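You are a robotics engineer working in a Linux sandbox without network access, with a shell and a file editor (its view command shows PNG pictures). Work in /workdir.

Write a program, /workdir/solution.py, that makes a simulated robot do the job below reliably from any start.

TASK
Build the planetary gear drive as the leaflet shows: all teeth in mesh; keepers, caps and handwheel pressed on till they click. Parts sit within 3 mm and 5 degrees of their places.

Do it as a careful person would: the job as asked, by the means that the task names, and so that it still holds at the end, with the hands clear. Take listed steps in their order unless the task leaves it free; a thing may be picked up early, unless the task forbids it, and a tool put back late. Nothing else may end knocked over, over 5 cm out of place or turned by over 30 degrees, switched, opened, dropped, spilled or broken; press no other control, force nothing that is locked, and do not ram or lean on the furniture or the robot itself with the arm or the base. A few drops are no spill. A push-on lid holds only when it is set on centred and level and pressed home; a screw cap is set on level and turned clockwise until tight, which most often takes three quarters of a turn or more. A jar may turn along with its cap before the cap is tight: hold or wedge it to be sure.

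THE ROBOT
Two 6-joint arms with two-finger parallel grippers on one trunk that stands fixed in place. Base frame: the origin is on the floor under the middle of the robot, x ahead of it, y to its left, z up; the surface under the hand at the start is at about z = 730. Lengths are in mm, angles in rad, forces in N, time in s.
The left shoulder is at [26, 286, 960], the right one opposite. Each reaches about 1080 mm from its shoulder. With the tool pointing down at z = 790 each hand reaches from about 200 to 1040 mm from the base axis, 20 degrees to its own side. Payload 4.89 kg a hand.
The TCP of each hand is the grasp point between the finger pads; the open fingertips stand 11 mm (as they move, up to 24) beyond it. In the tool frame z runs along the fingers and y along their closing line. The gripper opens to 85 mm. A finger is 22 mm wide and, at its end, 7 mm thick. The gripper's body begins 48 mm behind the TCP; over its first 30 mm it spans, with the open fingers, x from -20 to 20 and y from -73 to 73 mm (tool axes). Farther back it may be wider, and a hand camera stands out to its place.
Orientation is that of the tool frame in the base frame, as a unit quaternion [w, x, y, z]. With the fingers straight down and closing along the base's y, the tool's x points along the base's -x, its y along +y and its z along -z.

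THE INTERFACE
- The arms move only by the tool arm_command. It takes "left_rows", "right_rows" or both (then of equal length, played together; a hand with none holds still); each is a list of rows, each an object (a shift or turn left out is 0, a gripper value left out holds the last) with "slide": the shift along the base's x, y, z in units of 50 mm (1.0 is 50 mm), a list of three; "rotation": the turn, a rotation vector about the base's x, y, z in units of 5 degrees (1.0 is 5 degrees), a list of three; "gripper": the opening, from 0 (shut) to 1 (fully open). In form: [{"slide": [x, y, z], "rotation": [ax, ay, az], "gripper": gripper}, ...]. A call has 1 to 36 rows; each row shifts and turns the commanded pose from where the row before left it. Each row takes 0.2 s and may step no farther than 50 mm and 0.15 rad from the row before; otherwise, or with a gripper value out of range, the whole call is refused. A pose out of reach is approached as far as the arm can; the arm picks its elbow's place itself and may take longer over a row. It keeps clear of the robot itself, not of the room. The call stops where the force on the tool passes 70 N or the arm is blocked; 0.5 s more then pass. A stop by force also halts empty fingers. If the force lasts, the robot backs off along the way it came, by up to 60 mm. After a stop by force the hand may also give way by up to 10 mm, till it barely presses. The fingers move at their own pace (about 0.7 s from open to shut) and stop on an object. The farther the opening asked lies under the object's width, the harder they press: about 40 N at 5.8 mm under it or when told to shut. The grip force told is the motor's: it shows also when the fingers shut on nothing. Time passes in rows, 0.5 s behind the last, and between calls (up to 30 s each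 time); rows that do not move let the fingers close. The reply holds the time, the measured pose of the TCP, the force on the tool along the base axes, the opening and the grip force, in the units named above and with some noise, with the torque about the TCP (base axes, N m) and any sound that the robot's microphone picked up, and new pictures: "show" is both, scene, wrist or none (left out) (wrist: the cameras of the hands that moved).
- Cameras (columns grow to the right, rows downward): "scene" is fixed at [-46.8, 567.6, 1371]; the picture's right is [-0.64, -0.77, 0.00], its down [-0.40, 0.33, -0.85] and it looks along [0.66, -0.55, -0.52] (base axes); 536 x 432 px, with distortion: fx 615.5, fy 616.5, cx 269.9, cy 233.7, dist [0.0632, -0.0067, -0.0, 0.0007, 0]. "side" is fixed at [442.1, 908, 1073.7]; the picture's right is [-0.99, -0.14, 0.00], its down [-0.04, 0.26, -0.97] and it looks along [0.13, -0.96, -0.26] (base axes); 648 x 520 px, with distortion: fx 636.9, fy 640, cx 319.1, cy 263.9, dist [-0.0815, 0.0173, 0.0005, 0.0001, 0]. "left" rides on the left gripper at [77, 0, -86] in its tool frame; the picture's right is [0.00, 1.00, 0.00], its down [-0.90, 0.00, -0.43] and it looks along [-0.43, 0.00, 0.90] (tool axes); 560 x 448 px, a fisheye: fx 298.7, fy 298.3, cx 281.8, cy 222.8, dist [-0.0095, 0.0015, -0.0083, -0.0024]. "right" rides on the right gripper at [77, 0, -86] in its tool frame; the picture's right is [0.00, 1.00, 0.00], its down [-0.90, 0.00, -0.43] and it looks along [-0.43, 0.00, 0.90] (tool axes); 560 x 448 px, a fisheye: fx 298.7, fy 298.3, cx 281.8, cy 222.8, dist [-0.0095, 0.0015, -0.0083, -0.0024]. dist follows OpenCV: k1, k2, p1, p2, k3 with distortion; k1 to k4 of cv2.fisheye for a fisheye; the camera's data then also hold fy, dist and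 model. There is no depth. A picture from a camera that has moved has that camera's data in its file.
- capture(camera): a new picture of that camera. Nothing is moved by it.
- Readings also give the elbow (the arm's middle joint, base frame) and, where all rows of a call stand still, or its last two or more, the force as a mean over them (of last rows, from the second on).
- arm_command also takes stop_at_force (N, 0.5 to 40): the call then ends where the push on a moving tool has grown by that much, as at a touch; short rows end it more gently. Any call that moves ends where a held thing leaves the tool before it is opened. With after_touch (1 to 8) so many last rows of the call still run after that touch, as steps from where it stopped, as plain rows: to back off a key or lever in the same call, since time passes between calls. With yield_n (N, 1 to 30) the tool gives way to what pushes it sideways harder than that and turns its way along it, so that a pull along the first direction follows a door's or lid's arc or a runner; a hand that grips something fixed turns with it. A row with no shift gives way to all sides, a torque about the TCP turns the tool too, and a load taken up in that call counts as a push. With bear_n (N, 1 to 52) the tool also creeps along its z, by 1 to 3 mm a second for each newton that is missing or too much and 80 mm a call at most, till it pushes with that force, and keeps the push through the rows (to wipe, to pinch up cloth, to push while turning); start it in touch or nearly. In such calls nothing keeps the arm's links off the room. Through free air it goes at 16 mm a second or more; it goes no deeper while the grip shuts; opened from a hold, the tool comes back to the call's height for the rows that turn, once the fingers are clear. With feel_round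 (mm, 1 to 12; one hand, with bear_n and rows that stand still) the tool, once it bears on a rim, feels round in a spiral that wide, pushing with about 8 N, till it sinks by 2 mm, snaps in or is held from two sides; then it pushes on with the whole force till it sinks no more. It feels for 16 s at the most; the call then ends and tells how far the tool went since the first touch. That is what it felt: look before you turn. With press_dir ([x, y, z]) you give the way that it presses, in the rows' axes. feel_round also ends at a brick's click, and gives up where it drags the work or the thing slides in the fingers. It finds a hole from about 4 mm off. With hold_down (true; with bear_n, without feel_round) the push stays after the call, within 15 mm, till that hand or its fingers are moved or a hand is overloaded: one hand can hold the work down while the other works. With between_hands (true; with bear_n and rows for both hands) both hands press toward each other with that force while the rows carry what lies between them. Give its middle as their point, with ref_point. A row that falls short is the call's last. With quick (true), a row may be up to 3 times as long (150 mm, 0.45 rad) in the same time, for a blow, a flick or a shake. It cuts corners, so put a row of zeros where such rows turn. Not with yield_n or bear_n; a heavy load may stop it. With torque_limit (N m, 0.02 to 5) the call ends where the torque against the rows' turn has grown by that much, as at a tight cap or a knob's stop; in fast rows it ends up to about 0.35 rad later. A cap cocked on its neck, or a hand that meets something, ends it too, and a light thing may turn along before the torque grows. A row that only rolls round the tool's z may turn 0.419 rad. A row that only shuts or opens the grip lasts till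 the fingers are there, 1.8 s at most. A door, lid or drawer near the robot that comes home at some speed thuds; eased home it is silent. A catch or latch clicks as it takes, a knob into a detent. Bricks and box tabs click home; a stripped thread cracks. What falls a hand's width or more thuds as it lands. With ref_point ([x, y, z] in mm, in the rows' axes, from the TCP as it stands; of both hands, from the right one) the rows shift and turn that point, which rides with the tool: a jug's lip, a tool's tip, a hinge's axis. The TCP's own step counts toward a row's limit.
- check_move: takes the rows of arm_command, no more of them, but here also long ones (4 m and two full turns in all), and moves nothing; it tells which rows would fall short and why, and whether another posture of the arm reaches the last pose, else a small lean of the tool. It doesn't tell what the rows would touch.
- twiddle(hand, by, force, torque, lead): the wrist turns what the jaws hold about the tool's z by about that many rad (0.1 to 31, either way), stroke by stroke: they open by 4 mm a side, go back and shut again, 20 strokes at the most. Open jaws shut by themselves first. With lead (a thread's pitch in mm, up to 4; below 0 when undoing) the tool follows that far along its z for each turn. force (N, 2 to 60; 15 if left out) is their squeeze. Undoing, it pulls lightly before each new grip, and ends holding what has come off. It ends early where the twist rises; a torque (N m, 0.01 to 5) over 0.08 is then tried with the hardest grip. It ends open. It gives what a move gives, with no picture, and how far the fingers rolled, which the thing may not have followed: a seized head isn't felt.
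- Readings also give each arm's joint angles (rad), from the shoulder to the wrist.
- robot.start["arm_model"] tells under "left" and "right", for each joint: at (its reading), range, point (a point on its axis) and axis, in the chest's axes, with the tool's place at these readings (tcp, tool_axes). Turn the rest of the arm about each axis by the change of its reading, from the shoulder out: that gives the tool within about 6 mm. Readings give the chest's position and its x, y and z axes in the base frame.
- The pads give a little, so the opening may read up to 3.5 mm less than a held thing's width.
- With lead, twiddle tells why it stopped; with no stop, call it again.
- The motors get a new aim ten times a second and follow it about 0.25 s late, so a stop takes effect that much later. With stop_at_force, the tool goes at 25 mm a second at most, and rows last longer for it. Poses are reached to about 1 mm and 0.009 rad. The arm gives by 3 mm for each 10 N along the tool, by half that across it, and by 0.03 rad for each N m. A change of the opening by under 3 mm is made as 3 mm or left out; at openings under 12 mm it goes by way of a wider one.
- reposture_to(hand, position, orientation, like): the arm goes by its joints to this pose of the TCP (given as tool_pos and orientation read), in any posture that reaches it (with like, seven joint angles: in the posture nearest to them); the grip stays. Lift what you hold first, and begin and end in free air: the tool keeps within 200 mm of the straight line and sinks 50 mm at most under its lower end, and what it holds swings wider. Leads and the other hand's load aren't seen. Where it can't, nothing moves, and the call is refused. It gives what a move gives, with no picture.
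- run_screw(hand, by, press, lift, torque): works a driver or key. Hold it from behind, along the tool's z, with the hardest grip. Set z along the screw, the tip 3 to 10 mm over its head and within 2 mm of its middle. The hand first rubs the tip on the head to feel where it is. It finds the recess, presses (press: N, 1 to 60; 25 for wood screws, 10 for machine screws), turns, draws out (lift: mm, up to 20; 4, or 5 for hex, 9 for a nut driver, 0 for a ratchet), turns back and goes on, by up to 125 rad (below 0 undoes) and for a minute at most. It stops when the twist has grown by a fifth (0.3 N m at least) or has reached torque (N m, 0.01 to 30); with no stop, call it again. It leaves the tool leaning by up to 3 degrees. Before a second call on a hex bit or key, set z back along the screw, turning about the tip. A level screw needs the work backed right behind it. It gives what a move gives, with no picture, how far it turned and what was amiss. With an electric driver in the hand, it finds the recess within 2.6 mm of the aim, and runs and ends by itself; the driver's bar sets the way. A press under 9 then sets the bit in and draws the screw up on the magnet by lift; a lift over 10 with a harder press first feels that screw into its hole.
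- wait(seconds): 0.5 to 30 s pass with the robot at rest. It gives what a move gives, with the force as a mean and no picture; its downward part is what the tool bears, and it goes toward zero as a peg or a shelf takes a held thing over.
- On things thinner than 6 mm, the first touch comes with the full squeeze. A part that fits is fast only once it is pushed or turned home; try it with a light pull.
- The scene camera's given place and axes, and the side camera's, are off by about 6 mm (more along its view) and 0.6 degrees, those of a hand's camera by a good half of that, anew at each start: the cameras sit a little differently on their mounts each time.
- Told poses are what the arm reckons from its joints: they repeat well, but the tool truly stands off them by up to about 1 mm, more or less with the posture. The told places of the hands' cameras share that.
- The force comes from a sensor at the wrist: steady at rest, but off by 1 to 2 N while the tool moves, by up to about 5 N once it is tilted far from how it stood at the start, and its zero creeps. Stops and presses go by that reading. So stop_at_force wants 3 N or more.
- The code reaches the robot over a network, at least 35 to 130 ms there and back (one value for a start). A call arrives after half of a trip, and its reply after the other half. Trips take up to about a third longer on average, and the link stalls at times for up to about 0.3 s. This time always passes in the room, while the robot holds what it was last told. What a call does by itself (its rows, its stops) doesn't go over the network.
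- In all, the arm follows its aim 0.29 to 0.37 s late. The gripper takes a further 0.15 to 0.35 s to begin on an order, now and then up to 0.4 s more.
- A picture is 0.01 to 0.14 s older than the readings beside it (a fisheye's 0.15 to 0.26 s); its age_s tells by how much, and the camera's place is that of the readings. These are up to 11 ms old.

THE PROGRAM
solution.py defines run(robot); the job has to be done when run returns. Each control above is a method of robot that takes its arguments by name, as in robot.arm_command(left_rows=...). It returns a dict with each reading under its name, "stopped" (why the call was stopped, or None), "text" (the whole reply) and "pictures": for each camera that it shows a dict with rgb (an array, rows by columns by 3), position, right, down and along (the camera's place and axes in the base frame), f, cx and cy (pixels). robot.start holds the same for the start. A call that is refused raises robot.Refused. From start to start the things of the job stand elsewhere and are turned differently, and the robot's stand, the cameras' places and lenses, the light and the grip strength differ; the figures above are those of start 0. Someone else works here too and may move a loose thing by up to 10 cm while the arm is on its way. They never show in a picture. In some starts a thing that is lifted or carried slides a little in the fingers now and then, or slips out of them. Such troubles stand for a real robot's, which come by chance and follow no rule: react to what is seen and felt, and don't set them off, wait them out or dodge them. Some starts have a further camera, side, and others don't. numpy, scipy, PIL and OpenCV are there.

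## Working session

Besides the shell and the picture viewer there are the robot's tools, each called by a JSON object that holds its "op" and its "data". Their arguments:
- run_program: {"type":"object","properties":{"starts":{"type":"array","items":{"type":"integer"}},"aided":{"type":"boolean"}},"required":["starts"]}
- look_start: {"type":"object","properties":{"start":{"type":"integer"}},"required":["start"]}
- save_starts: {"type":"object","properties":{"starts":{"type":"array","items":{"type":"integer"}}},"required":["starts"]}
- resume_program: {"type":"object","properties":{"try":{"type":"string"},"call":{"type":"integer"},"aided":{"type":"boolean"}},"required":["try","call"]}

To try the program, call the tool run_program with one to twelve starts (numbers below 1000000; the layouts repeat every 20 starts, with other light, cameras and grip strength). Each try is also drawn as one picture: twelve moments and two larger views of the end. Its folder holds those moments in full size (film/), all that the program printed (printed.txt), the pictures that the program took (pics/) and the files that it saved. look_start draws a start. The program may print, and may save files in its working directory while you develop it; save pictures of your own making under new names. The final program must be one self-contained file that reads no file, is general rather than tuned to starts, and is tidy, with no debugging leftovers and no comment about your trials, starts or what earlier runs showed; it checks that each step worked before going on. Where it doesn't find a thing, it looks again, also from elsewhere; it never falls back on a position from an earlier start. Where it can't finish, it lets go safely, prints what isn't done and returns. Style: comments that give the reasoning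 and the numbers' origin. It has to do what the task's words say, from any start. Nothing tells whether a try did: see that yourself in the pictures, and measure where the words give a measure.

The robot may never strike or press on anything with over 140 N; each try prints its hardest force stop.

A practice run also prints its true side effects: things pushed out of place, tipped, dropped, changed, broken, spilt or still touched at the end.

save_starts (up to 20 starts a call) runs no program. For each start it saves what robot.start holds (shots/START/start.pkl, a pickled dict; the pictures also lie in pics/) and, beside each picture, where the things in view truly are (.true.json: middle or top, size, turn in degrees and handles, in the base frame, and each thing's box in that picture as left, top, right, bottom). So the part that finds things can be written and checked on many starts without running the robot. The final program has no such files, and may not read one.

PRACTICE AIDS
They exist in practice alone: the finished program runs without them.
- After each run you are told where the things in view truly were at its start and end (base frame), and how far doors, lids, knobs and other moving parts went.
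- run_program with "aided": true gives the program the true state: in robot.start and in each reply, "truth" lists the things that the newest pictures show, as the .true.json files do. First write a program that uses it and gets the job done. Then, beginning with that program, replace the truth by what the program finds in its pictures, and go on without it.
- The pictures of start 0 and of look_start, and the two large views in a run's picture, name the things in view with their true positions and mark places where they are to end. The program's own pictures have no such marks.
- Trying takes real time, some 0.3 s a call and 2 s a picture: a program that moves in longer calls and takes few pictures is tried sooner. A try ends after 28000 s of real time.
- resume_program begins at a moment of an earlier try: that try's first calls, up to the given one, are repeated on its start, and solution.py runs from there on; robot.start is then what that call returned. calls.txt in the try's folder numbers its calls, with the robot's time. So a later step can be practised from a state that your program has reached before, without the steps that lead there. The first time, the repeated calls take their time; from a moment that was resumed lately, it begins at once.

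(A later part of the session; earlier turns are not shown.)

{"op": "run_program", "data": {"starts": [140,141,142,143,144,145,146,147,148,149]}}

```text
start 140: the program ran to its end; ended at 694 s after 363 calls; force stops 0; side effects: none; picture: runs/046_start140/film.png
truly, at the start (base frame, mm): ball bearing middle [614.0, 181.0, 735.0], turned 120.0 degrees; ball bearing middle [763.0, -56.0, 735.0], turned -80.0 degrees; ball bearing middle [479.0, 104.0, 735.0], turned -42.0 degrees; ball bearing middle [447.0, -228.0, 735.0], turned -120.0 degrees; planet gear middle [589.0, -167.0, 736.0], turned 30.0 degrees; planet gear middle [793.0, 72.0, 736.0], turned 77.0 degrees; planet gear middle [716.0, 351.0, 736.0], turned 88.0 degrees; sun gear middle [503.0, 266.0, 747.0], turned 26.0 degrees; ring gear middle [743.0, 214.0, 736.0], turned -100.0 degrees; planet carrier middle [719.0, -325.0, 735.0], turned -110.0 degrees; pin cap middle [515.0, 40.0, 736.0], turned -169.0 degrees; pin cap middle [473.0, 13.0, 736.0], turned -160.0 degrees; pin cap middle [766.0, -233.0, 736.0], turned 82.0 degrees; ribbed handwheel middle [752.0, -167.0, 738.0], turned -95.0 degrees; ring keeper middle [620.0, -332.0, 740.0], turned -124.0 degrees; ring keeper middle [815.0, -216.0, 740.0], turned 174.0 degrees
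truly, at the end (base frame, mm): ball bearing middle [666.0, 10.0, 743.0], turned 121.0 degrees; ball bearing middle [605.0, -25.0, 743.0], turned -71.0 degrees; ball bearing middle [626.0, 10.0, 743.0], turned -35.0 degrees; ball bearing middle [605.0, 45.0, 743.0], turned -124.0 degrees; planet gear middle [605.0, 44.0, 744.0], turned 1.0 degrees; planet gear middle [605.0, -25.0, 744.0], turned 93.0 degrees; planet gear middle [666.0, 10.0, 744.0], turned 95.0 degrees; sun gear middle [626.0, 10.0, 755.0], turned 32.0 degrees; ring gear middle [625.0, 10.0, 744.0], turned -129.0 degrees; planet carrier middle [636.0, 10.0, 754.0], turned -90.0 degrees; pin cap middle [605.0, -25.0, 767.0], turned -169.0 degrees; pin cap middle [605.0, 45.0, 767.0], turned -159.0 degrees; pin cap middle [666.0, 10.0, 767.0], turned 82.0 degrees; ribbed handwheel middle [626.0, 10.0, 770.0], turned -91.0 degrees; ring keeper middle [625.0, 93.0, 749.0], turned -124.0 degrees; ring keeper middle [626.0, -73.0, 749.0], turned 174.0 degrees
Step 1: the bearing is no longer where it was seen.
The drive is built.

start 141: the program ran to its end; ended at 621 s after 338 calls; force stops 0; side effects: none; picture: runs/046_start141/film.png
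truly, at the start (base frame, mm): ball bearing middle [513.0, -186.0, 735.0], turned -128.0 degrees; ball bearing middle [664.0, -240.0, 735.0], turned 57.0 degrees; ball bearing middle [474.0, -284.0, 735.0], turned -63.0 degrees; ball bearing middle [410.0, -217.0, 735.0], turned 85.0 degrees; planet gear middle [294.0, 194.0, 736.0], turned -163.0 degrees; planet gear middle [333.0, 102.0, 736.0], turned 97.0 degrees; planet gear middle [510.0, 167.0, 736.0], turned 71.0 degrees; sun gear middle [656.0, 159.0, 747.0], turned -122.0 degrees; ring gear middle [691.0, 322.0, 736.0], turned -101.0 degrees; planet carrier middle [729.0, -58.0, 735.0], turned 179.0 degrees; pin cap middle [536.0, -269.0, 736.0], turned 118.0 degrees; pin cap middle [803.0, -250.0, 736.0], turned -54.0 degrees; pin cap middle [415.0, 112.0, 736.0], turned -138.0 degrees; ribbed handwheel middle [601.0, -151.0, 738.0], turned -119.0 degrees; ring keeper middle [594.0, -280.0, 740.0], turned 64.0 degrees; ring keeper middle [447.0, -17.0, 740.0], turned -142.0 degrees
truly, at the end (base frame, mm): ball bearing middle [555.0, -25.0, 743.0], turned -120.0 degrees; ball bearing middle [616.0, 10.0, 743.0], turned 57.0 degrees; ball bearing middle [576.0, 10.0, 743.0], turned -65.0 degrees; ball bearing middle [555.0, 45.0, 743.0], turned 74.0 degrees; planet gear middle [616.0, 10.0, 744.0], turned -167.0 degrees; planet gear middle [555.0, -25.0, 744.0], turned 120.0 degrees; planet gear middle [556.0, 45.0, 744.0], turned 24.0 degrees; sun gear middle [576.0, 10.0, 755.0], turned -120.0 degrees; ring gear middle [576.0, 10.0, 744.0], turned -77.0 degrees; planet carrier middle [571.0, 1.0, 754.0], turned 150.0 degrees; pin cap middle [616.0, 10.0, 767.0], turned 118.0 degrees; pin cap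 middle [555.0, -25.0, 767.0], turned -63.0 degrees; pin cap middle [555.0, 45.0, 767.0], turned -138.0 degrees; ribbed handwheel middle [576.0, 10.0, 770.0], turned -121.0 degrees; ring keeper middle [575.0, 93.0, 749.0], turned 63.0 degrees; ring keeper middle [575.0, -73.0, 749.0], turned -142.0 degrees
The drive is built.

start 142: the program ran to its end; ended at 946 s after 477 calls; force stops 0; side effects: none; picture: runs/046_start142/film.png
truly, at the start (base frame, mm): ball bearing middle [781.0, -62.0, 735.0], turned 33.0 degrees; ball bearing middle [772.0, -13.0, 735.0], turned -8.0 degrees; ball bearing middle [604.0, -222.0, 735.0], turned -132.0 degrees; ball bearing middle [636.0, -140.0, 735.0], turned -150.0 degrees; planet gear middle [387.0, 35.0, 736.0], turned -47.0 degrees; planet gear middle [442.0, -135.0, 736.0], turned -80.0 degrees; planet gear middle [575.0, 211.0, 736.0], turned 47.0 degrees; sun gear middle [316.0, 117.0, 747.0], turned 136.0 degrees; ring gear middle [766.0, 225.0, 736.0], turned -90.0 degrees; planet carrier middle [785.0, 91.0, 735.0], turned -6.0 degrees; pin cap middle [469.0, -359.0, 736.0], turned -159.0 degrees; pin cap middle [680.0, -146.0, 736.0], turned 34.0 degrees; pin cap middle [508.0, -230.0, 736.0], turned -72.0 degrees; ribbed handwheel middle [770.0, -167.0, 738.0], turned 171.0 degrees; ring keeper middle [691.0, -189.0, 740.0], turned 69.0 degrees; ring keeper middle [761.0, -241.0, 740.0], turned 93.0 degrees
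truly, at the end (base frame, mm): ball bearing middle [605.0, -25.0, 743.0], turned 135.0 degrees; ball bearing middle [605.0, 45.0, 743.0], turned -12.0 degrees; ball bearing middle [666.0, 11.0, 743.0], turned -130.0 degrees; ball bearing middle [626.0, 10.0, 743.0], turned -146.0 degrees; planet gear middle [605.0, 44.0, 744.0], turned -65.0 degrees; planet gear middle [666.0, 11.0, 744.0], turned -65.0 degrees; planet gear middle [605.0, -24.0, 744.0], turned 70.0 degrees; sun gear middle [626.0, 10.0, 755.0], turned 146.0 degrees; ring gear middle [628.0, 10.0, 744.0], turned -107.0 degrees; planet carrier middle [621.0, 19.0, 754.0], turned 30.0 degrees; pin cap middle [605.0, 45.0, 767.0], turned -159.0 degrees; pin cap middle [666.0, 10.0, 767.0], turned 34.0 degrees; pin cap middle [605.0, -25.0, 767.0], turned -72.0 degrees; ribbed handwheel middle [626.0, 10.0, 770.0], turned 164.0 degrees; ring keeper middle [625.0, 93.0, 749.0], turned 69.0 degrees; ring keeper middle [625.0, -73.0, 749.0], turned 94.0 degrees
Step 4: the right arm: stopped in row 6 (right hand): the held thing left the tool; the commanded pose is now the measured one.
Step 5: the planet slid in the fingers.
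Step 5: the right arm: stopped in row 3 (right hand): the held thing left the tool; the commanded pose is now the measured one.
Step 5: the planet slid in the fingers.
The drive is built.

start 143: the program ran to its end; ended at 632 s after 344 calls; force stops 0; side effects: none; picture: runs/046_start143/film.png
truly, at the start (base frame, mm): ball bearing middle [614.0, 175.0, 735.0], turned -1.0 degrees; ball bearing middle [656.0, -128.0, 735.0], turned -48.0 degrees; ball bearing middle [492.0, -117.0, 735.0], turned 101.0 degrees; ball bearing middle [450.0, -180.0, 735.0], turned -157.0 degrees; planet gear middle [451.0, -36.0, 736.0], turned -47.0 degrees; planet gear middle [504.0, 246.0, 736.0], turned 107.0 degrees; planet gear middle [591.0, 284.0, 736.0], turned 126.0 degrees; sun gear middle [387.0, 89.0, 747.0], turned 99.0 degrees; ring gear middle [732.0, 251.0, 736.0], turned -94.0 degrees; planet carrier middle [787.0, -83.0, 735.0], turned -180.0 degrees; pin cap middle [550.0, -196.0, 736.0], turned 50.0 degrees; pin cap middle [727.0, -229.0, 736.0], turned -17.0 degrees; pin cap middle [706.0, -273.0, 736.0], turned 7.0 degrees; ribbed handwheel middle [801.0, -212.0, 738.0], turned -86.0 degrees; ring keeper middle [452.0, 53.0, 740.0], turned -110.0 degrees; ring keeper middle [639.0, -211.0, 740.0], turned 21.0 degrees
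truly, at the end (base frame, mm): ball bearing middle [605.0, 45.0, 743.0], turned -11.0 degrees; ball bearing middle [625.0, 10.0, 743.0], turned -50.0 degrees; ball bearing middle [666.0, 10.0, 743.0], turned 100.0 degrees; ball bearing middle [604.0, -25.0, 743.0], turned -147.0 degrees; planet gear middle [605.0, 44.0, 744.0], turned -70.0 degrees; planet gear middle [605.0, -25.0, 744.0], turned 121.0 degrees; planet gear middle [665.0, 10.0, 744.0], turned 119.0 degrees; sun gear middle [625.0, 10.0, 755.0], turned 89.0 degrees; ring gear middle [625.0, 9.0, 744.0], turned -68.0 degrees; planet carrier middle [620.0, 1.0, 754.0], turned 150.0 degrees; pin cap middle [604.0, -25.0, 767.0], turned 50.0 degrees; pin cap middle [665.0, 10.0, 767.0], turned -18.0 degrees; pin cap middle [605.0, 45.0, 767.0], turned 7.0 degrees; ribbed handwheel middle [625.0, 10.0, 770.0], turned -92.0 degrees; ring keeper middle [625.0, 93.0, 749.0], turned -99.0 degrees; ring keeper middle [625.0, -73.0, 749.0], turned 22.0 degrees
The drive is built.

start 144: the program ran to its end; ended at 654 s after 339 calls; force stops 0; side effects: none; picture: runs/046_start144/film.png
truly, at the start (base frame, mm): ball bearing middle [447.0, -16.0, 735.0], turned -76.0 degrees; ball bearing middle [553.0, -147.0, 735.0], turned 38.0 degrees; ball bearing middle [699.0, -25.0, 735.0], turned -8.0 degrees; ball bearing middle [570.0, -259.0, 735.0], turned -23.0 degrees; planet gear middle [548.0, 168.0, 736.0], turned 70.0 degrees; planet gear middle [529.0, 266.0, 736.0], turned 118.0 degrees; planet gear middle [739.0, 45.0, 736.0], turned 126.0 degrees; sun gear middle [733.0, 353.0, 747.0], turned -59.0 degrees; ring gear middle [708.0, 220.0, 736.0], turned -94.0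 degrees; planet carrier middle [732.0, -209.0, 735.0], turned 89.0 degrees; pin cap middle [591.0, -312.0, 736.0], turned -120.0 degrees; pin cap middle [686.0, -315.0, 736.0], turned -167.0 degrees; pin cap middle [732.0, -71.0, 736.0], turned -180.0 degrees; ribbed handwheel middle [507.0, -415.0, 738.0], turned -99.0 degrees; ring keeper middle [520.0, -318.0, 740.0], turned 1.0 degrees; ring keeper middle [497.0, -182.0, 740.0], turned 136.0 degrees
truly, at the end (base frame, mm): ball bearing middle [555.0, 45.0, 743.0], turned -86.0 degrees; ball bearing middle [576.0, 10.0, 743.0], turned 38.0 degrees; ball bearing middle [555.0, -25.0, 743.0], turned 2.0 degrees; ball bearing middle [616.0, 10.0, 743.0], turned -23.0 degrees; planet gear middle [556.0, 45.0, 744.0], turned 49.0 degrees; planet gear middle [616.0, 10.0, 744.0], turned 120.0 degrees; planet gear middle [556.0, -25.0, 744.0], turned 145.0 degrees; sun gear middle [576.0, 10.0, 755.0], turned -60.0 degrees; ring gear middle [576.0, 9.0, 744.0], turned -68.0 degrees; planet carrier middle [571.0, 19.0, 754.0], turned 30.0 degrees; pin cap middle [616.0, 10.0, 767.0], turned -120.0 degrees; pin cap middle [555.0, -25.0, 767.0], turned -167.0 degrees; pin cap middle [555.0, 45.0, 767.0], turned 180.0 degrees; ribbed handwheel middle [576.0, 10.0, 770.0], turned -107.0 degrees; ring keeper middle [575.0, 93.0, 749.0], turned 1.0 degrees; ring keeper middle [575.0, -73.0, 749.0], turned 136.0 degrees
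The drive is built.

start 145: the program ran to its end; ended at 670 s after 365 calls; force stops 0; side effects: none; picture: runs/046_start145/film.png
truly, at the start (base frame, mm): ball bearing middle [442.0, 50.0, 735.0], turned -158.0 degrees; ball bearing middle [546.0, -362.0, 735.0], turned -44.0 degrees; ball bearing middle [430.0, -425.0, 735.0], turned 77.0 degrees; ball bearing middle [569.0, -200.0, 735.0], turned 95.0 degrees; planet gear middle [432.0, 208.0, 736.0], turned -14.0 degrees; planet gear middle [557.0, 316.0, 736.0], turned 60.0 degrees; planet gear middle [501.0, -93.0, 736.0], turned -172.0 degrees; sun gear middle [798.0, 102.0, 747.0], turned -131.0 degrees; ring gear middle [724.0, 255.0, 736.0], turned 43.0 degrees; planet carrier middle [777.0, -287.0, 735.0], turned -97.0 degrees; pin cap middle [427.0, -115.0, 736.0], turned 37.0 degrees; pin cap middle [613.0, -206.0, 736.0], turned -72.0 degrees; pin cap middle [670.0, -248.0, 736.0], turned 12.0 degrees; ribbed handwheel middle [569.0, -292.0, 738.0], turned -143.0 degrees; ring keeper middle [811.0, -168.0, 740.0], turned 144.0 degrees; ring keeper middle [754.0, -183.0, 740.0], turned 159.0 degrees
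truly, at the end (base frame, mm): ball bearing middle [666.0, -40.0, 743.0], turned -158.0 degrees; ball bearing middle [626.0, -40.0, 743.0], turned -46.0 degrees; ball bearing middle [605.0, -75.0, 743.0], turned 89.0 degrees; ball bearing middle [605.0, -5.0, 743.0], turned 85.0 degrees; planet gear middle [667.0, -40.0, 744.0], turned -25.0 degrees; planet gear middle [606.0, -5.0, 744.0], turned 48.0 degrees; planet gear middle [605.0, -75.0, 744.0], turned -144.0 degrees; sun gear middle [626.0, -40.0, 755.0], turned -118.0 degrees; ring gear middle [626.0, -40.0, 744.0], turned 69.0 degrees; planet carrier middle [636.0, -40.0, 754.0], turned -90.0 degrees; pin cap middle [605.0, -5.0, 767.0], turned 37.0 degrees; pin cap middle [666.0, -40.0, 767.0], turned -73.0 degrees; pin cap middle [605.0, -75.0, 767.0], turned 12.0 degrees; ribbed handwheel middle [626.0, -40.0, 770.0], turned -136.0 degrees; ring keeper middle [625.0, -123.0, 749.0], turned 144.0 degrees; ring keeper middle [625.0, 43.0, 749.0], turned 159.0 degrees
Step 4: the right arm: stopped in row 3 (right hand): the held thing left the tool; the commanded pose is now the measured one.
The drive is built.

start 146: the program ran to its end; ended at 651 s after 339 calls; force stops 0; side effects: none; picture: runs/046_start146/film.png
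truly, at the start (base frame, mm): ball bearing middle [465.0, -126.0, 735.0], turned 116.0 degrees; ball bearing middle [577.0, -356.0, 735.0], turned -91.0 degrees; ball bearing middle [778.0, -314.0, 735.0], turned 62.0 degrees; ball bearing middle [595.0, -272.0, 735.0], turned 23.0 degrees; planet gear middle [733.0, 353.0, 736.0], turned 67.0 degrees; planet gear middle [649.0, 391.0, 736.0], turned -107.0 degrees; planet gear middle [551.0, 222.0, 736.0], turned -103.0 degrees; sun gear middle [462.0, -64.0, 747.0], turned 145.0 degrees; ring gear middle [766.0, 225.0, 736.0], turned -90.0 degrees; planet carrier middle [691.0, -312.0, 735.0], turned 20.0 degrees; pin cap middle [434.0, 22.0, 736.0], turned 132.0 degrees; pin cap middle [784.0, 16.0, 736.0], turned 124.0 degrees; pin cap middle [735.0, -149.0, 736.0], turned 156.0 degrees; ribbed handwheel middle [624.0, -433.0, 738.0], turned 48.0 degrees; ring keeper middle [492.0, 15.0, 740.0], turned 25.0 degrees; ring keeper middle [762.0, 116.0, 740.0], turned -87.0 degrees
truly, at the end (base frame, mm): ball bearing middle [626.0, 10.0, 743.0], turned 116.0 degrees; ball bearing middle [606.0, 45.0, 743.0], turned -100.0 degrees; ball bearing middle [605.0, -26.0, 743.0], turned 72.0 degrees; ball bearing middle [666.0, 10.0, 743.0], turned 23.0 degrees; planet gear middle [666.0, 10.0, 744.0], turned 71.0 degrees; planet gear middle [605.0, -26.0, 744.0], turned -97.0 degrees; planet gear middle [606.0, 44.0, 744.0], turned -120.0 degrees; sun gear middle [626.0, 10.0, 755.0], turned 150.0 degrees; ring gear middle [625.0, 9.0, 744.0], turned -112.0 degrees; planet carrier middle [621.0, 19.0, 754.0], turned 30.0 degrees; pin cap middle [666.0, 10.0, 767.0], turned 132.0 degrees; pin cap middle [605.0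, 45.0, 767.0], turned 124.0 degrees; pin cap middle [605.0, -26.0, 767.0], turned 156.0 degrees; ribbed handwheel middle [626.0, 10.0, 770.0], turned 44.0 degrees; ring keeper middle [625.0, -73.0, 749.0], turned 26.0 degrees; ring keeper middle [626.0, 93.0, 749.0], turned -87.0 degrees
The drive is built.

start 147: the program ran to its end; ended at 647 s after 352 calls; force stops 0; side effects: none; picture: runs/046_start147/film.png
truly, at the start (base frame, mm): ball bearing middle [367.0, -313.0, 735.0], turned -48.0 degrees; ball bearing middle [687.0, 30.0, 735.0], turned -93.0 degrees; ball bearing middle [413.0, -212.0, 735.0], turned 13.0 degrees; ball bearing middle [608.0, -370.0, 735.0], turned -163.0 degrees; planet gear middle [527.0, 286.0, 736.0], turned -7.0 degrees; planet gear middle [353.0, 254.0, 736.0], turned 161.0 degrees; planet gear middle [362.0, 106.0, 736.0], turned 132.0 degrees; sun gear middle [377.0, 351.0, 747.0], turned -5.0 degrees; ring gear middle [673.0, 277.0, 736.0], turned 32.0 degrees; planet carrier middle [667.0, -195.0, 735.0], turned -47.0 degrees; pin cap middle [328.0, -240.0, 736.0], turned 82.0 degrees; pin cap middle [556.0, -245.0, 736.0], turned -119.0 degrees; pin cap middle [542.0, -132.0, 736.0], turned -155.0 degrees; ribbed handwheel middle [481.0, -245.0, 738.0], turned -141.0 degrees; ring keeper middle [744.0, 66.0, 740.0], turned 56.0 degrees; ring keeper middle [484.0, -174.0, 740.0], turned -46.0 degrees
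truly, at the end (base frame, mm): ball bearing middle [575.0, 10.0, 743.0], turned -50.0 degrees; ball bearing middle [555.0, -24.0, 743.0], turned -82.0 degrees; ball bearing middle [616.0, 10.0, 743.0], turned 12.0 degrees; ball bearing middle [555.0, 46.0, 743.0], turned -171.0 degrees; planet gear middle [616.0, 10.0, 744.0], turned -1.0 degrees; planet gear middle [555.0, -24.0, 744.0], turned -168.0 degrees; planet gear middle [556.0, 46.0, 744.0], turned 119.0 degrees; sun gear middle [575.0, 10.0, 755.0], turned 0.0 degrees; ring gear middle [576.0, 11.0, 744.0], turned 8.0 degrees; planet carrier middle [586.0, 10.0, 754.0], turned -90.0 degrees; pin cap middle [555.0, -24.0, 767.0], turned 82.0 degrees; pin cap middle [555.0, 46.0, 767.0], turned -56.0 degrees; pin cap middle [616.0, 11.0, 767.0], turned -155.0 degrees; ribbed handwheel middle [575.0, 10.0, 770.0], turned -137.0 degrees; ring keeper middle [576.0, -72.0, 749.0], turned 56.0 degrees; ring keeper middle [575.0, 94.0, 749.0], turned -47.0 degrees
Step 14: the cap is no longer where it was seen.
The drive is built.

start 148: the program ran to its end; ended at 810 s after 415 calls; force stops 0; side effects: none; picture: runs/046_start148/film.png
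truly, at the start (base frame, mm): ball bearing middle [505.0, -298.0, 735.0], turned 115.0 degrees; ball bearing middle [875.0, -226.0, 735.0], turned -148.0 degrees; ball bearing middle [802.0, -152.0, 735.0], turned 151.0 degrees; ball bearing middle [829.0, -250.0, 735.0], turned -51.0 degrees; planet gear middle [621.0, 213.0, 736.0], turned 78.0 degrees; planet gear middle [673.0, 351.0, 736.0], turned -135.0 degrees; planet gear middle [581.0, 93.0, 736.0], turned 39.0 degrees; sun gear middle [894.0, 65.0, 747.0], turned -90.0 degrees; ring gear middle [842.0, 282.0, 736.0], turned 80.0 degrees; planet carrier middle [623.0, -206.0, 735.0], turned 179.0 degrees; pin cap middle [836.0, 132.0, 736.0], turned -9.0 degrees; pin cap middle [831.0, -334.0, 736.0], turned 170.0 degrees; pin cap middle [548.0, -90.0, 736.0], turned 128.0 degrees; ribbed handwheel middle [704.0, -379.0, 738.0], turned -50.0 degrees; ring keeper middle [745.0, -169.0, 740.0], turned 170.0 degrees; ring keeper middle [571.0, -2.0, 740.0], turned 6.0 degrees
truly, at the end (base frame, mm): ball bearing middle [726.0, 10.0, 743.0], turned 115.0 degrees; ball bearing middle [705.0, -25.0, 743.0], turned -139.0 degrees; ball bearing middle [705.0, 45.0, 743.0], turned 141.0 degrees; ball bearing middle [766.0, 10.0, 743.0], turned -52.0 degrees; planet gear middle [705.0, 45.0, 744.0], turned 49.0 degrees; planet gear middle [766.0, 10.0, 744.0], turned -145.0 degrees; planet gear middle [705.0, -25.0, 744.0], turned 72.0 degrees; sun gear middle [726.0, 10.0, 755.0], turned -89.0 degrees; ring gear middle [726.0, 10.0, 744.0], turned 103.0 degrees; planet carrier middle [720.0, 1.0, 754.0], turned 150.0 degrees; pin cap middle [705.0, 45.0, 767.0], turned -9.0 degrees; pin cap middle [705.0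, -25.0, 767.0], turned 170.0 degrees; pin cap middle [766.0, 10.0, 767.0], turned 7.0 degrees; ribbed handwheel middle [726.0, 10.0, 770.0], turned -48.0 degrees; ring keeper middle [725.0, 93.0, 749.0], turned 169.0 degrees; ring keeper middle [725.0, -73.0, 749.0], turned 6.0 degrees
Step 9: the left arm: stopped in row 5 (left hand): the held thing left the tool; the commanded pose is now the measured one.
Step 9: the ring is no longer where it was seen.
Step 13: the right arm: stopped in row 3 (right hand): the held thing left the tool; the commanded pose is now the measured one.
The drive is built.

start 149: the program ran to its end; ended at 683 s after 367 calls; force stops 0; side effects: none; picture: runs/046_start149/film.png
truly, at the start (base frame, mm): ball bearing middle [770.0, -17.0, 735.0], turned -91.0 degrees; ball bearing middle [475.0, 36.0, 735.0], turned 33.0 degrees; ball bearing middle [623.0, -365.0, 735.0], turned 91.0 degrees; ball bearing middle [460.0, -319.0, 735.0], turned 165.0 degrees; planet gear middle [784.0, 54.0, 736.0], turned -160.0 degrees; planet gear middle [477.0, 211.0, 736.0], turned 31.0 degrees; planet gear middle [544.0, 368.0, 736.0], turned -15.0 degrees; sun gear middle [482.0, 96.0, 747.0], turned -113.0 degrees; ring gear middle [746.0, 222.0, 736.0], turned -92.0 degrees; planet carrier middle [770.0, -138.0, 735.0], turned -89.0 degrees; pin cap middle [518.0, -207.0, 736.0], turned -58.0 degrees; pin cap middle [691.0, -260.0, 736.0], turned -18.0 degrees; pin cap middle [470.0, -280.0, 736.0], turned 14.0 degrees; ribbed handwheel middle [593.0, -211.0, 738.0], turned -54.0 degrees; ring keeper middle [820.0, -57.0, 740.0], turned 117.0 degrees; ring keeper middle [771.0, -244.0, 740.0], turned -172.0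 degrees
truly, at the end (base frame, mm): ball bearing middle [606.0, -24.0, 743.0], turned -81.0 degrees; ball bearing middle [666.0, 11.0, 743.0], turned 34.0 degrees; ball bearing middle [605.0, 46.0, 743.0], turned 82.0 degrees; ball bearing middle [626.0, 11.0, 743.0], turned 158.0 degrees; planet gear middle [666.0, 11.0, 744.0], turned -168.0 degrees; planet gear middle [606.0, -24.0, 744.0], turned 48.0 degrees; planet gear middle [606.0, 46.0, 744.0], turned -49.0 degrees; sun gear middle [626.0, 11.0, 755.0], turned -120.0 degrees; ring gear middle [626.0, 11.0, 744.0], turned -120.0 degrees; planet carrier middle [636.0, 11.0, 754.0], turned -90.0 degrees; pin cap middle [605.0, 46.0, 767.0], turned -58.0 degrees; pin cap middle [605.0, -24.0, 767.0], turned -19.0 degrees; pin cap middle [666.0, 11.0, 767.0], turned 14.0 degrees; ribbed handwheel middle [626.0, 11.0, 770.0], turned -47.0 degrees; ring keeper middle [625.0, 94.0, 749.0], turned 118.0 degrees; ring keeper middle [626.0, -72.0, 749.0], turned -171.0 degrees
Step 1: the fingers closed to 13 mm on the bearing.
The drive is built.
```

View /workdir/runs/046_start142/film.png

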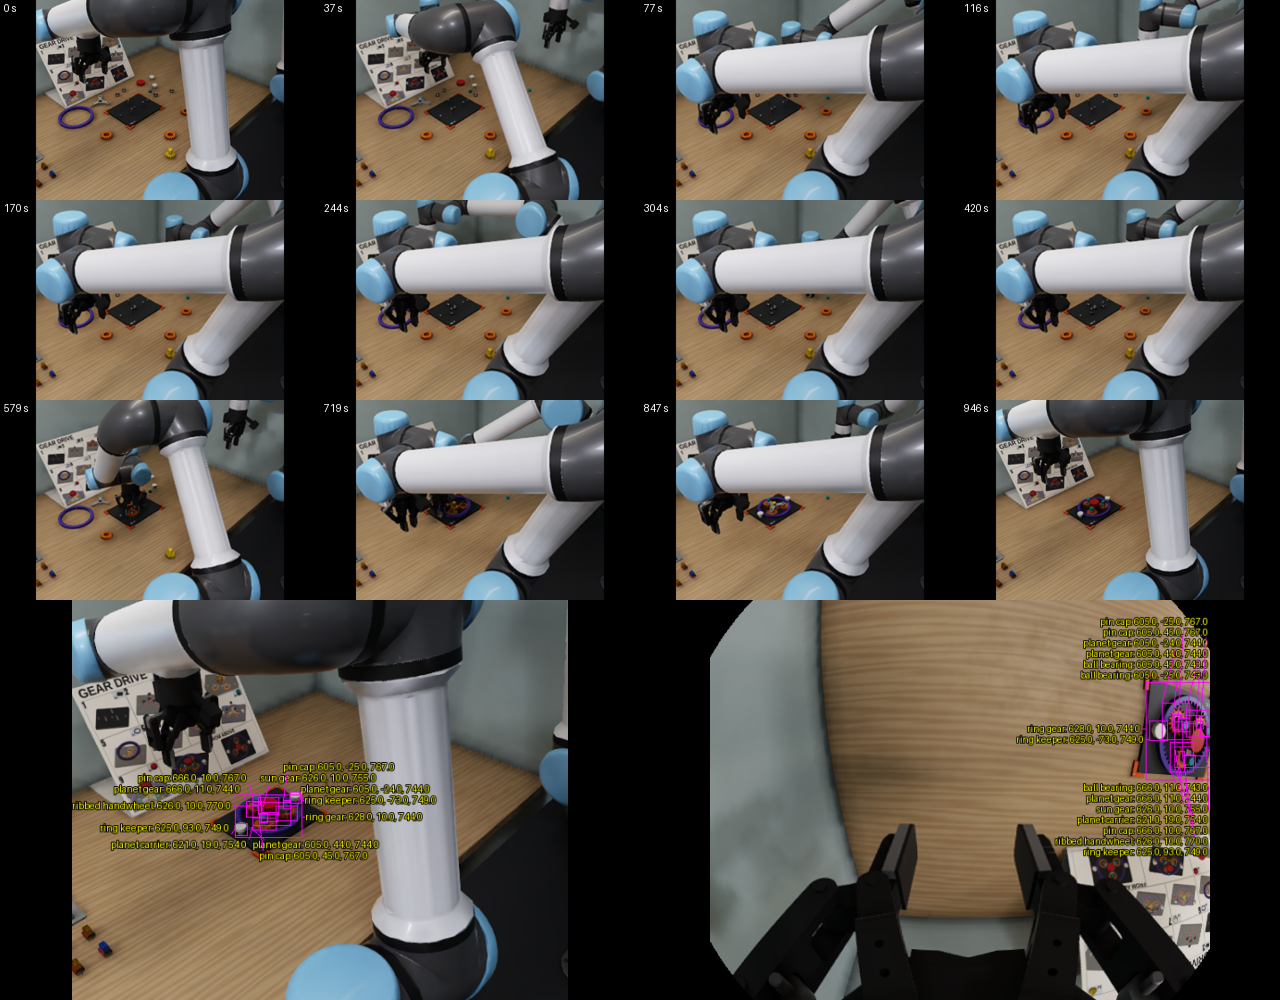

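```bash
cd /workdir && ls runs/046_start142 runs/046_start142/film; ls runs/046_start142/pics | tail -30; cat runs/046_start142/printed.txt; sed -n 1,80p solution.py
```

```text
runs/046_start142:
calls.txt
film
film.png
pics
printed.txt
solution.py

runs/046_start142/film:
00_0s.png
01_37s.png
02_77s.png
03_116s.png
04_170s.png
05_244s.png
06_304s.png
07_420s.png
08_579s.png
09_719s.png
10_847s.png
11_946s.png
478_right.json
478_right.png
480_right.json
480_right.png
484_right.json
484_right.png
487_right.json
487_right.png
493_right.json
493_right.png
495_right.json
495_right.png
497_right.json
497_right.png
501_right.json
501_right.png
505_right.json
505_right.png
511_right.json
511_right.png
513_right.json
513_right.png
515_right.json
515_right.png
519_right.json
519_right.png
522_right.json
522_right.png
529_right.json
529_right.png
Step 4: the right arm: stopped in row 6 (right hand): the held thing left the tool; the commanded pose is now the measured one.
Step 5: the planet slid in the fingers.
Step 5: the right arm: stopped in row 3 (right hand): the held thing left the tool; the commanded pose is now the measured one.
Step 5: the planet slid in the fingers.
The drive is built.
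"""Builds the planetary gear drive with two arms and their hand cameras.

The leaflet's order: four bearings, three planets, the sun, the ring, two keepers, the carrier,
three caps, the handwheel.

Each hand first calibrates its camera on the base plate and surveys its side of the table. Every
part is then measured from close by, gripped, measured again in the fingers together with the
plate, set on by feel and checked in a new picture. A step that fails is begun again.

Lengths are in mm and angles in rad. A pose is (x, y, z of the underside, yaw) in the base frame.
"""
import itertools

import cv2
import numpy as np
from scipy.optimize import least_squares
from scipy.spatial.transform import Rotation

PI = np.pi
DEG = PI / 180


def turn(angle):
    """Matrix of a turn about the vertical."""
    c, s = np.cos(angle), np.sin(angle)
    return np.array([[c, -s, 0], [s, c, 0], [0, 0, 1]])


def heading(angle):
    return np.array([np.cos(angle), np.sin(angle), 0.0])


def wrap(angle, period=2 * PI):
    return (angle + period / 2) % period - period / 2


def apart(a, b):
    """Level distance between two places."""
    return float(np.hypot(a[0] - b[0], a[1] - b[1]))


# ---------------------------------------------------------------------------------------------
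# The kit. Its sizes are those of the parts in calibrated close-up pictures.
# An outline is an array of edge points: x, y, z and the level normal nx, ny, in the part's frame.
# ---------------------------------------------------------------------------------------------

def arc(radius, z, count, centre=(0, 0), start=0.0, sweep=2 * PI):
    a = start + sweep * (np.arange(count) + 0.5) / count
    return np.c_[centre[0] + radius * np.cos(a), centre[1] + radius * np.sin(a),
                 np.full(count, float(z)), np.cos(a), np.sin(a)]


def line(a, b, z, count):
    """Points from a to b; the normal points to the right of that way."""
    a, b = np.array(a, float), np.array(b, float)
    t = (np.arange(count)[:, None] + 0.5) / count
    normal = np.array([b[1] - a[1], a[0] - b[0]]) / np.linalg.norm(b - a)
    return np.c_[a + t * (b - a), np.full(count, float(z)), np.tile(normal, (count, 1))]


def ribbed(radius, z):
    """The handwheel's rim: 24 ribs, 0.9 mm deep."""
    a = 2 * PI * (np.arange(120) + 0.5) / 120
    r = radius + 0.45 * np.cos(24 * a)
    normal = a + np.arctan(24 * 0.45 * np.sin(24 * a) / r)
    return np.c_[r * np.cos(a), r * np.sin(a), np.full(120, float(z)), np.cos(normal), np.sin(normal)]


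def around(count, *pieces):
    """The pieces and their mirror images, repeated all round."""
    half = np.vstack(pieces)
    both = np.vstack([half, half * [1, -1, 1, 1, -1]])
    turns = [turn(2 * PI * k / count)[:2, :2].T for k in range(count)]
    return np.vstack([np.c_[both[:, :2] @ m, both[:, 2], both[:, 3:] @ m] for m in turns])


ORBIT = 40.5                    # from the plate's middle to the three tall pins
PINS = [ORBIT * heading(a * DEG)[:2] for a in (0, 120, -120)]
KEEPER_PINS = [(0, 83), (0, -83)]
OUTLINE = {
```

```bash
cd /workdir && mkdir -p v && ls runs/046_start142/pics/*.png | tail -32 | tr '\n' ' '; python3 - <<'E'
from PIL import Image
import glob
fs=sorted(glob.glob('/workdir/runs/046_start142/pics/*.png'))[-32:]
fs=fs[::2][:16]
W,H=420,336
im=Image.new('RGB',(W*4,H*4))
from PIL import ImageDraw
for i,f in enumerate(fs):
    t=Image.open(f).resize((W,H)); ImageDraw.Draw(t).text((4,4),f.split('/')[-1],fill=(255,255,0))
    im.paste(t,((i%4)*W,(i//4)*H))
im.save('/workdir/v/a.png')
E
```

```text
runs/046_start142/pics/406_right.png runs/046_start142/pics/414_right.png runs/046_start142/pics/416_right.png runs/046_start142/pics/418_right.png runs/046_start142/pics/422_right.png runs/046_start142/pics/425_right.png runs/046_start142/pics/435_right.png runs/046_start142/pics/438_left.png runs/046_start142/pics/440_left.png runs/046_start142/pics/444_left.png runs/046_start142/pics/447_left.png runs/046_start142/pics/457_left.png runs/046_start142/pics/460_right.png runs/046_start142/pics/462_right.png runs/046_start142/pics/466_right.png runs/046_start142/pics/469_right.png runs/046_start142/pics/475_right.png runs/046_start142/pics/478_right.png runs/046_start142/pics/480_right.png runs/046_start142/pics/484_right.png runs/046_start142/pics/487_right.png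 runs/046_start142/pics/493_right.png runs/046_start142/pics/495_right.png runs/046_start142/pics/497_right.png runs/046_start142/pics/501_right.png runs/046_start142/pics/505_right.png runs/046_start142/pics/511_right.png runs/046_start142/pics/513_right.png runs/046_start142/pics/515_right.png runs/046_start142/pics/519_right.png runs/046_start142/pics/522_right.png runs/046_start142/pics/529_right.png 
```

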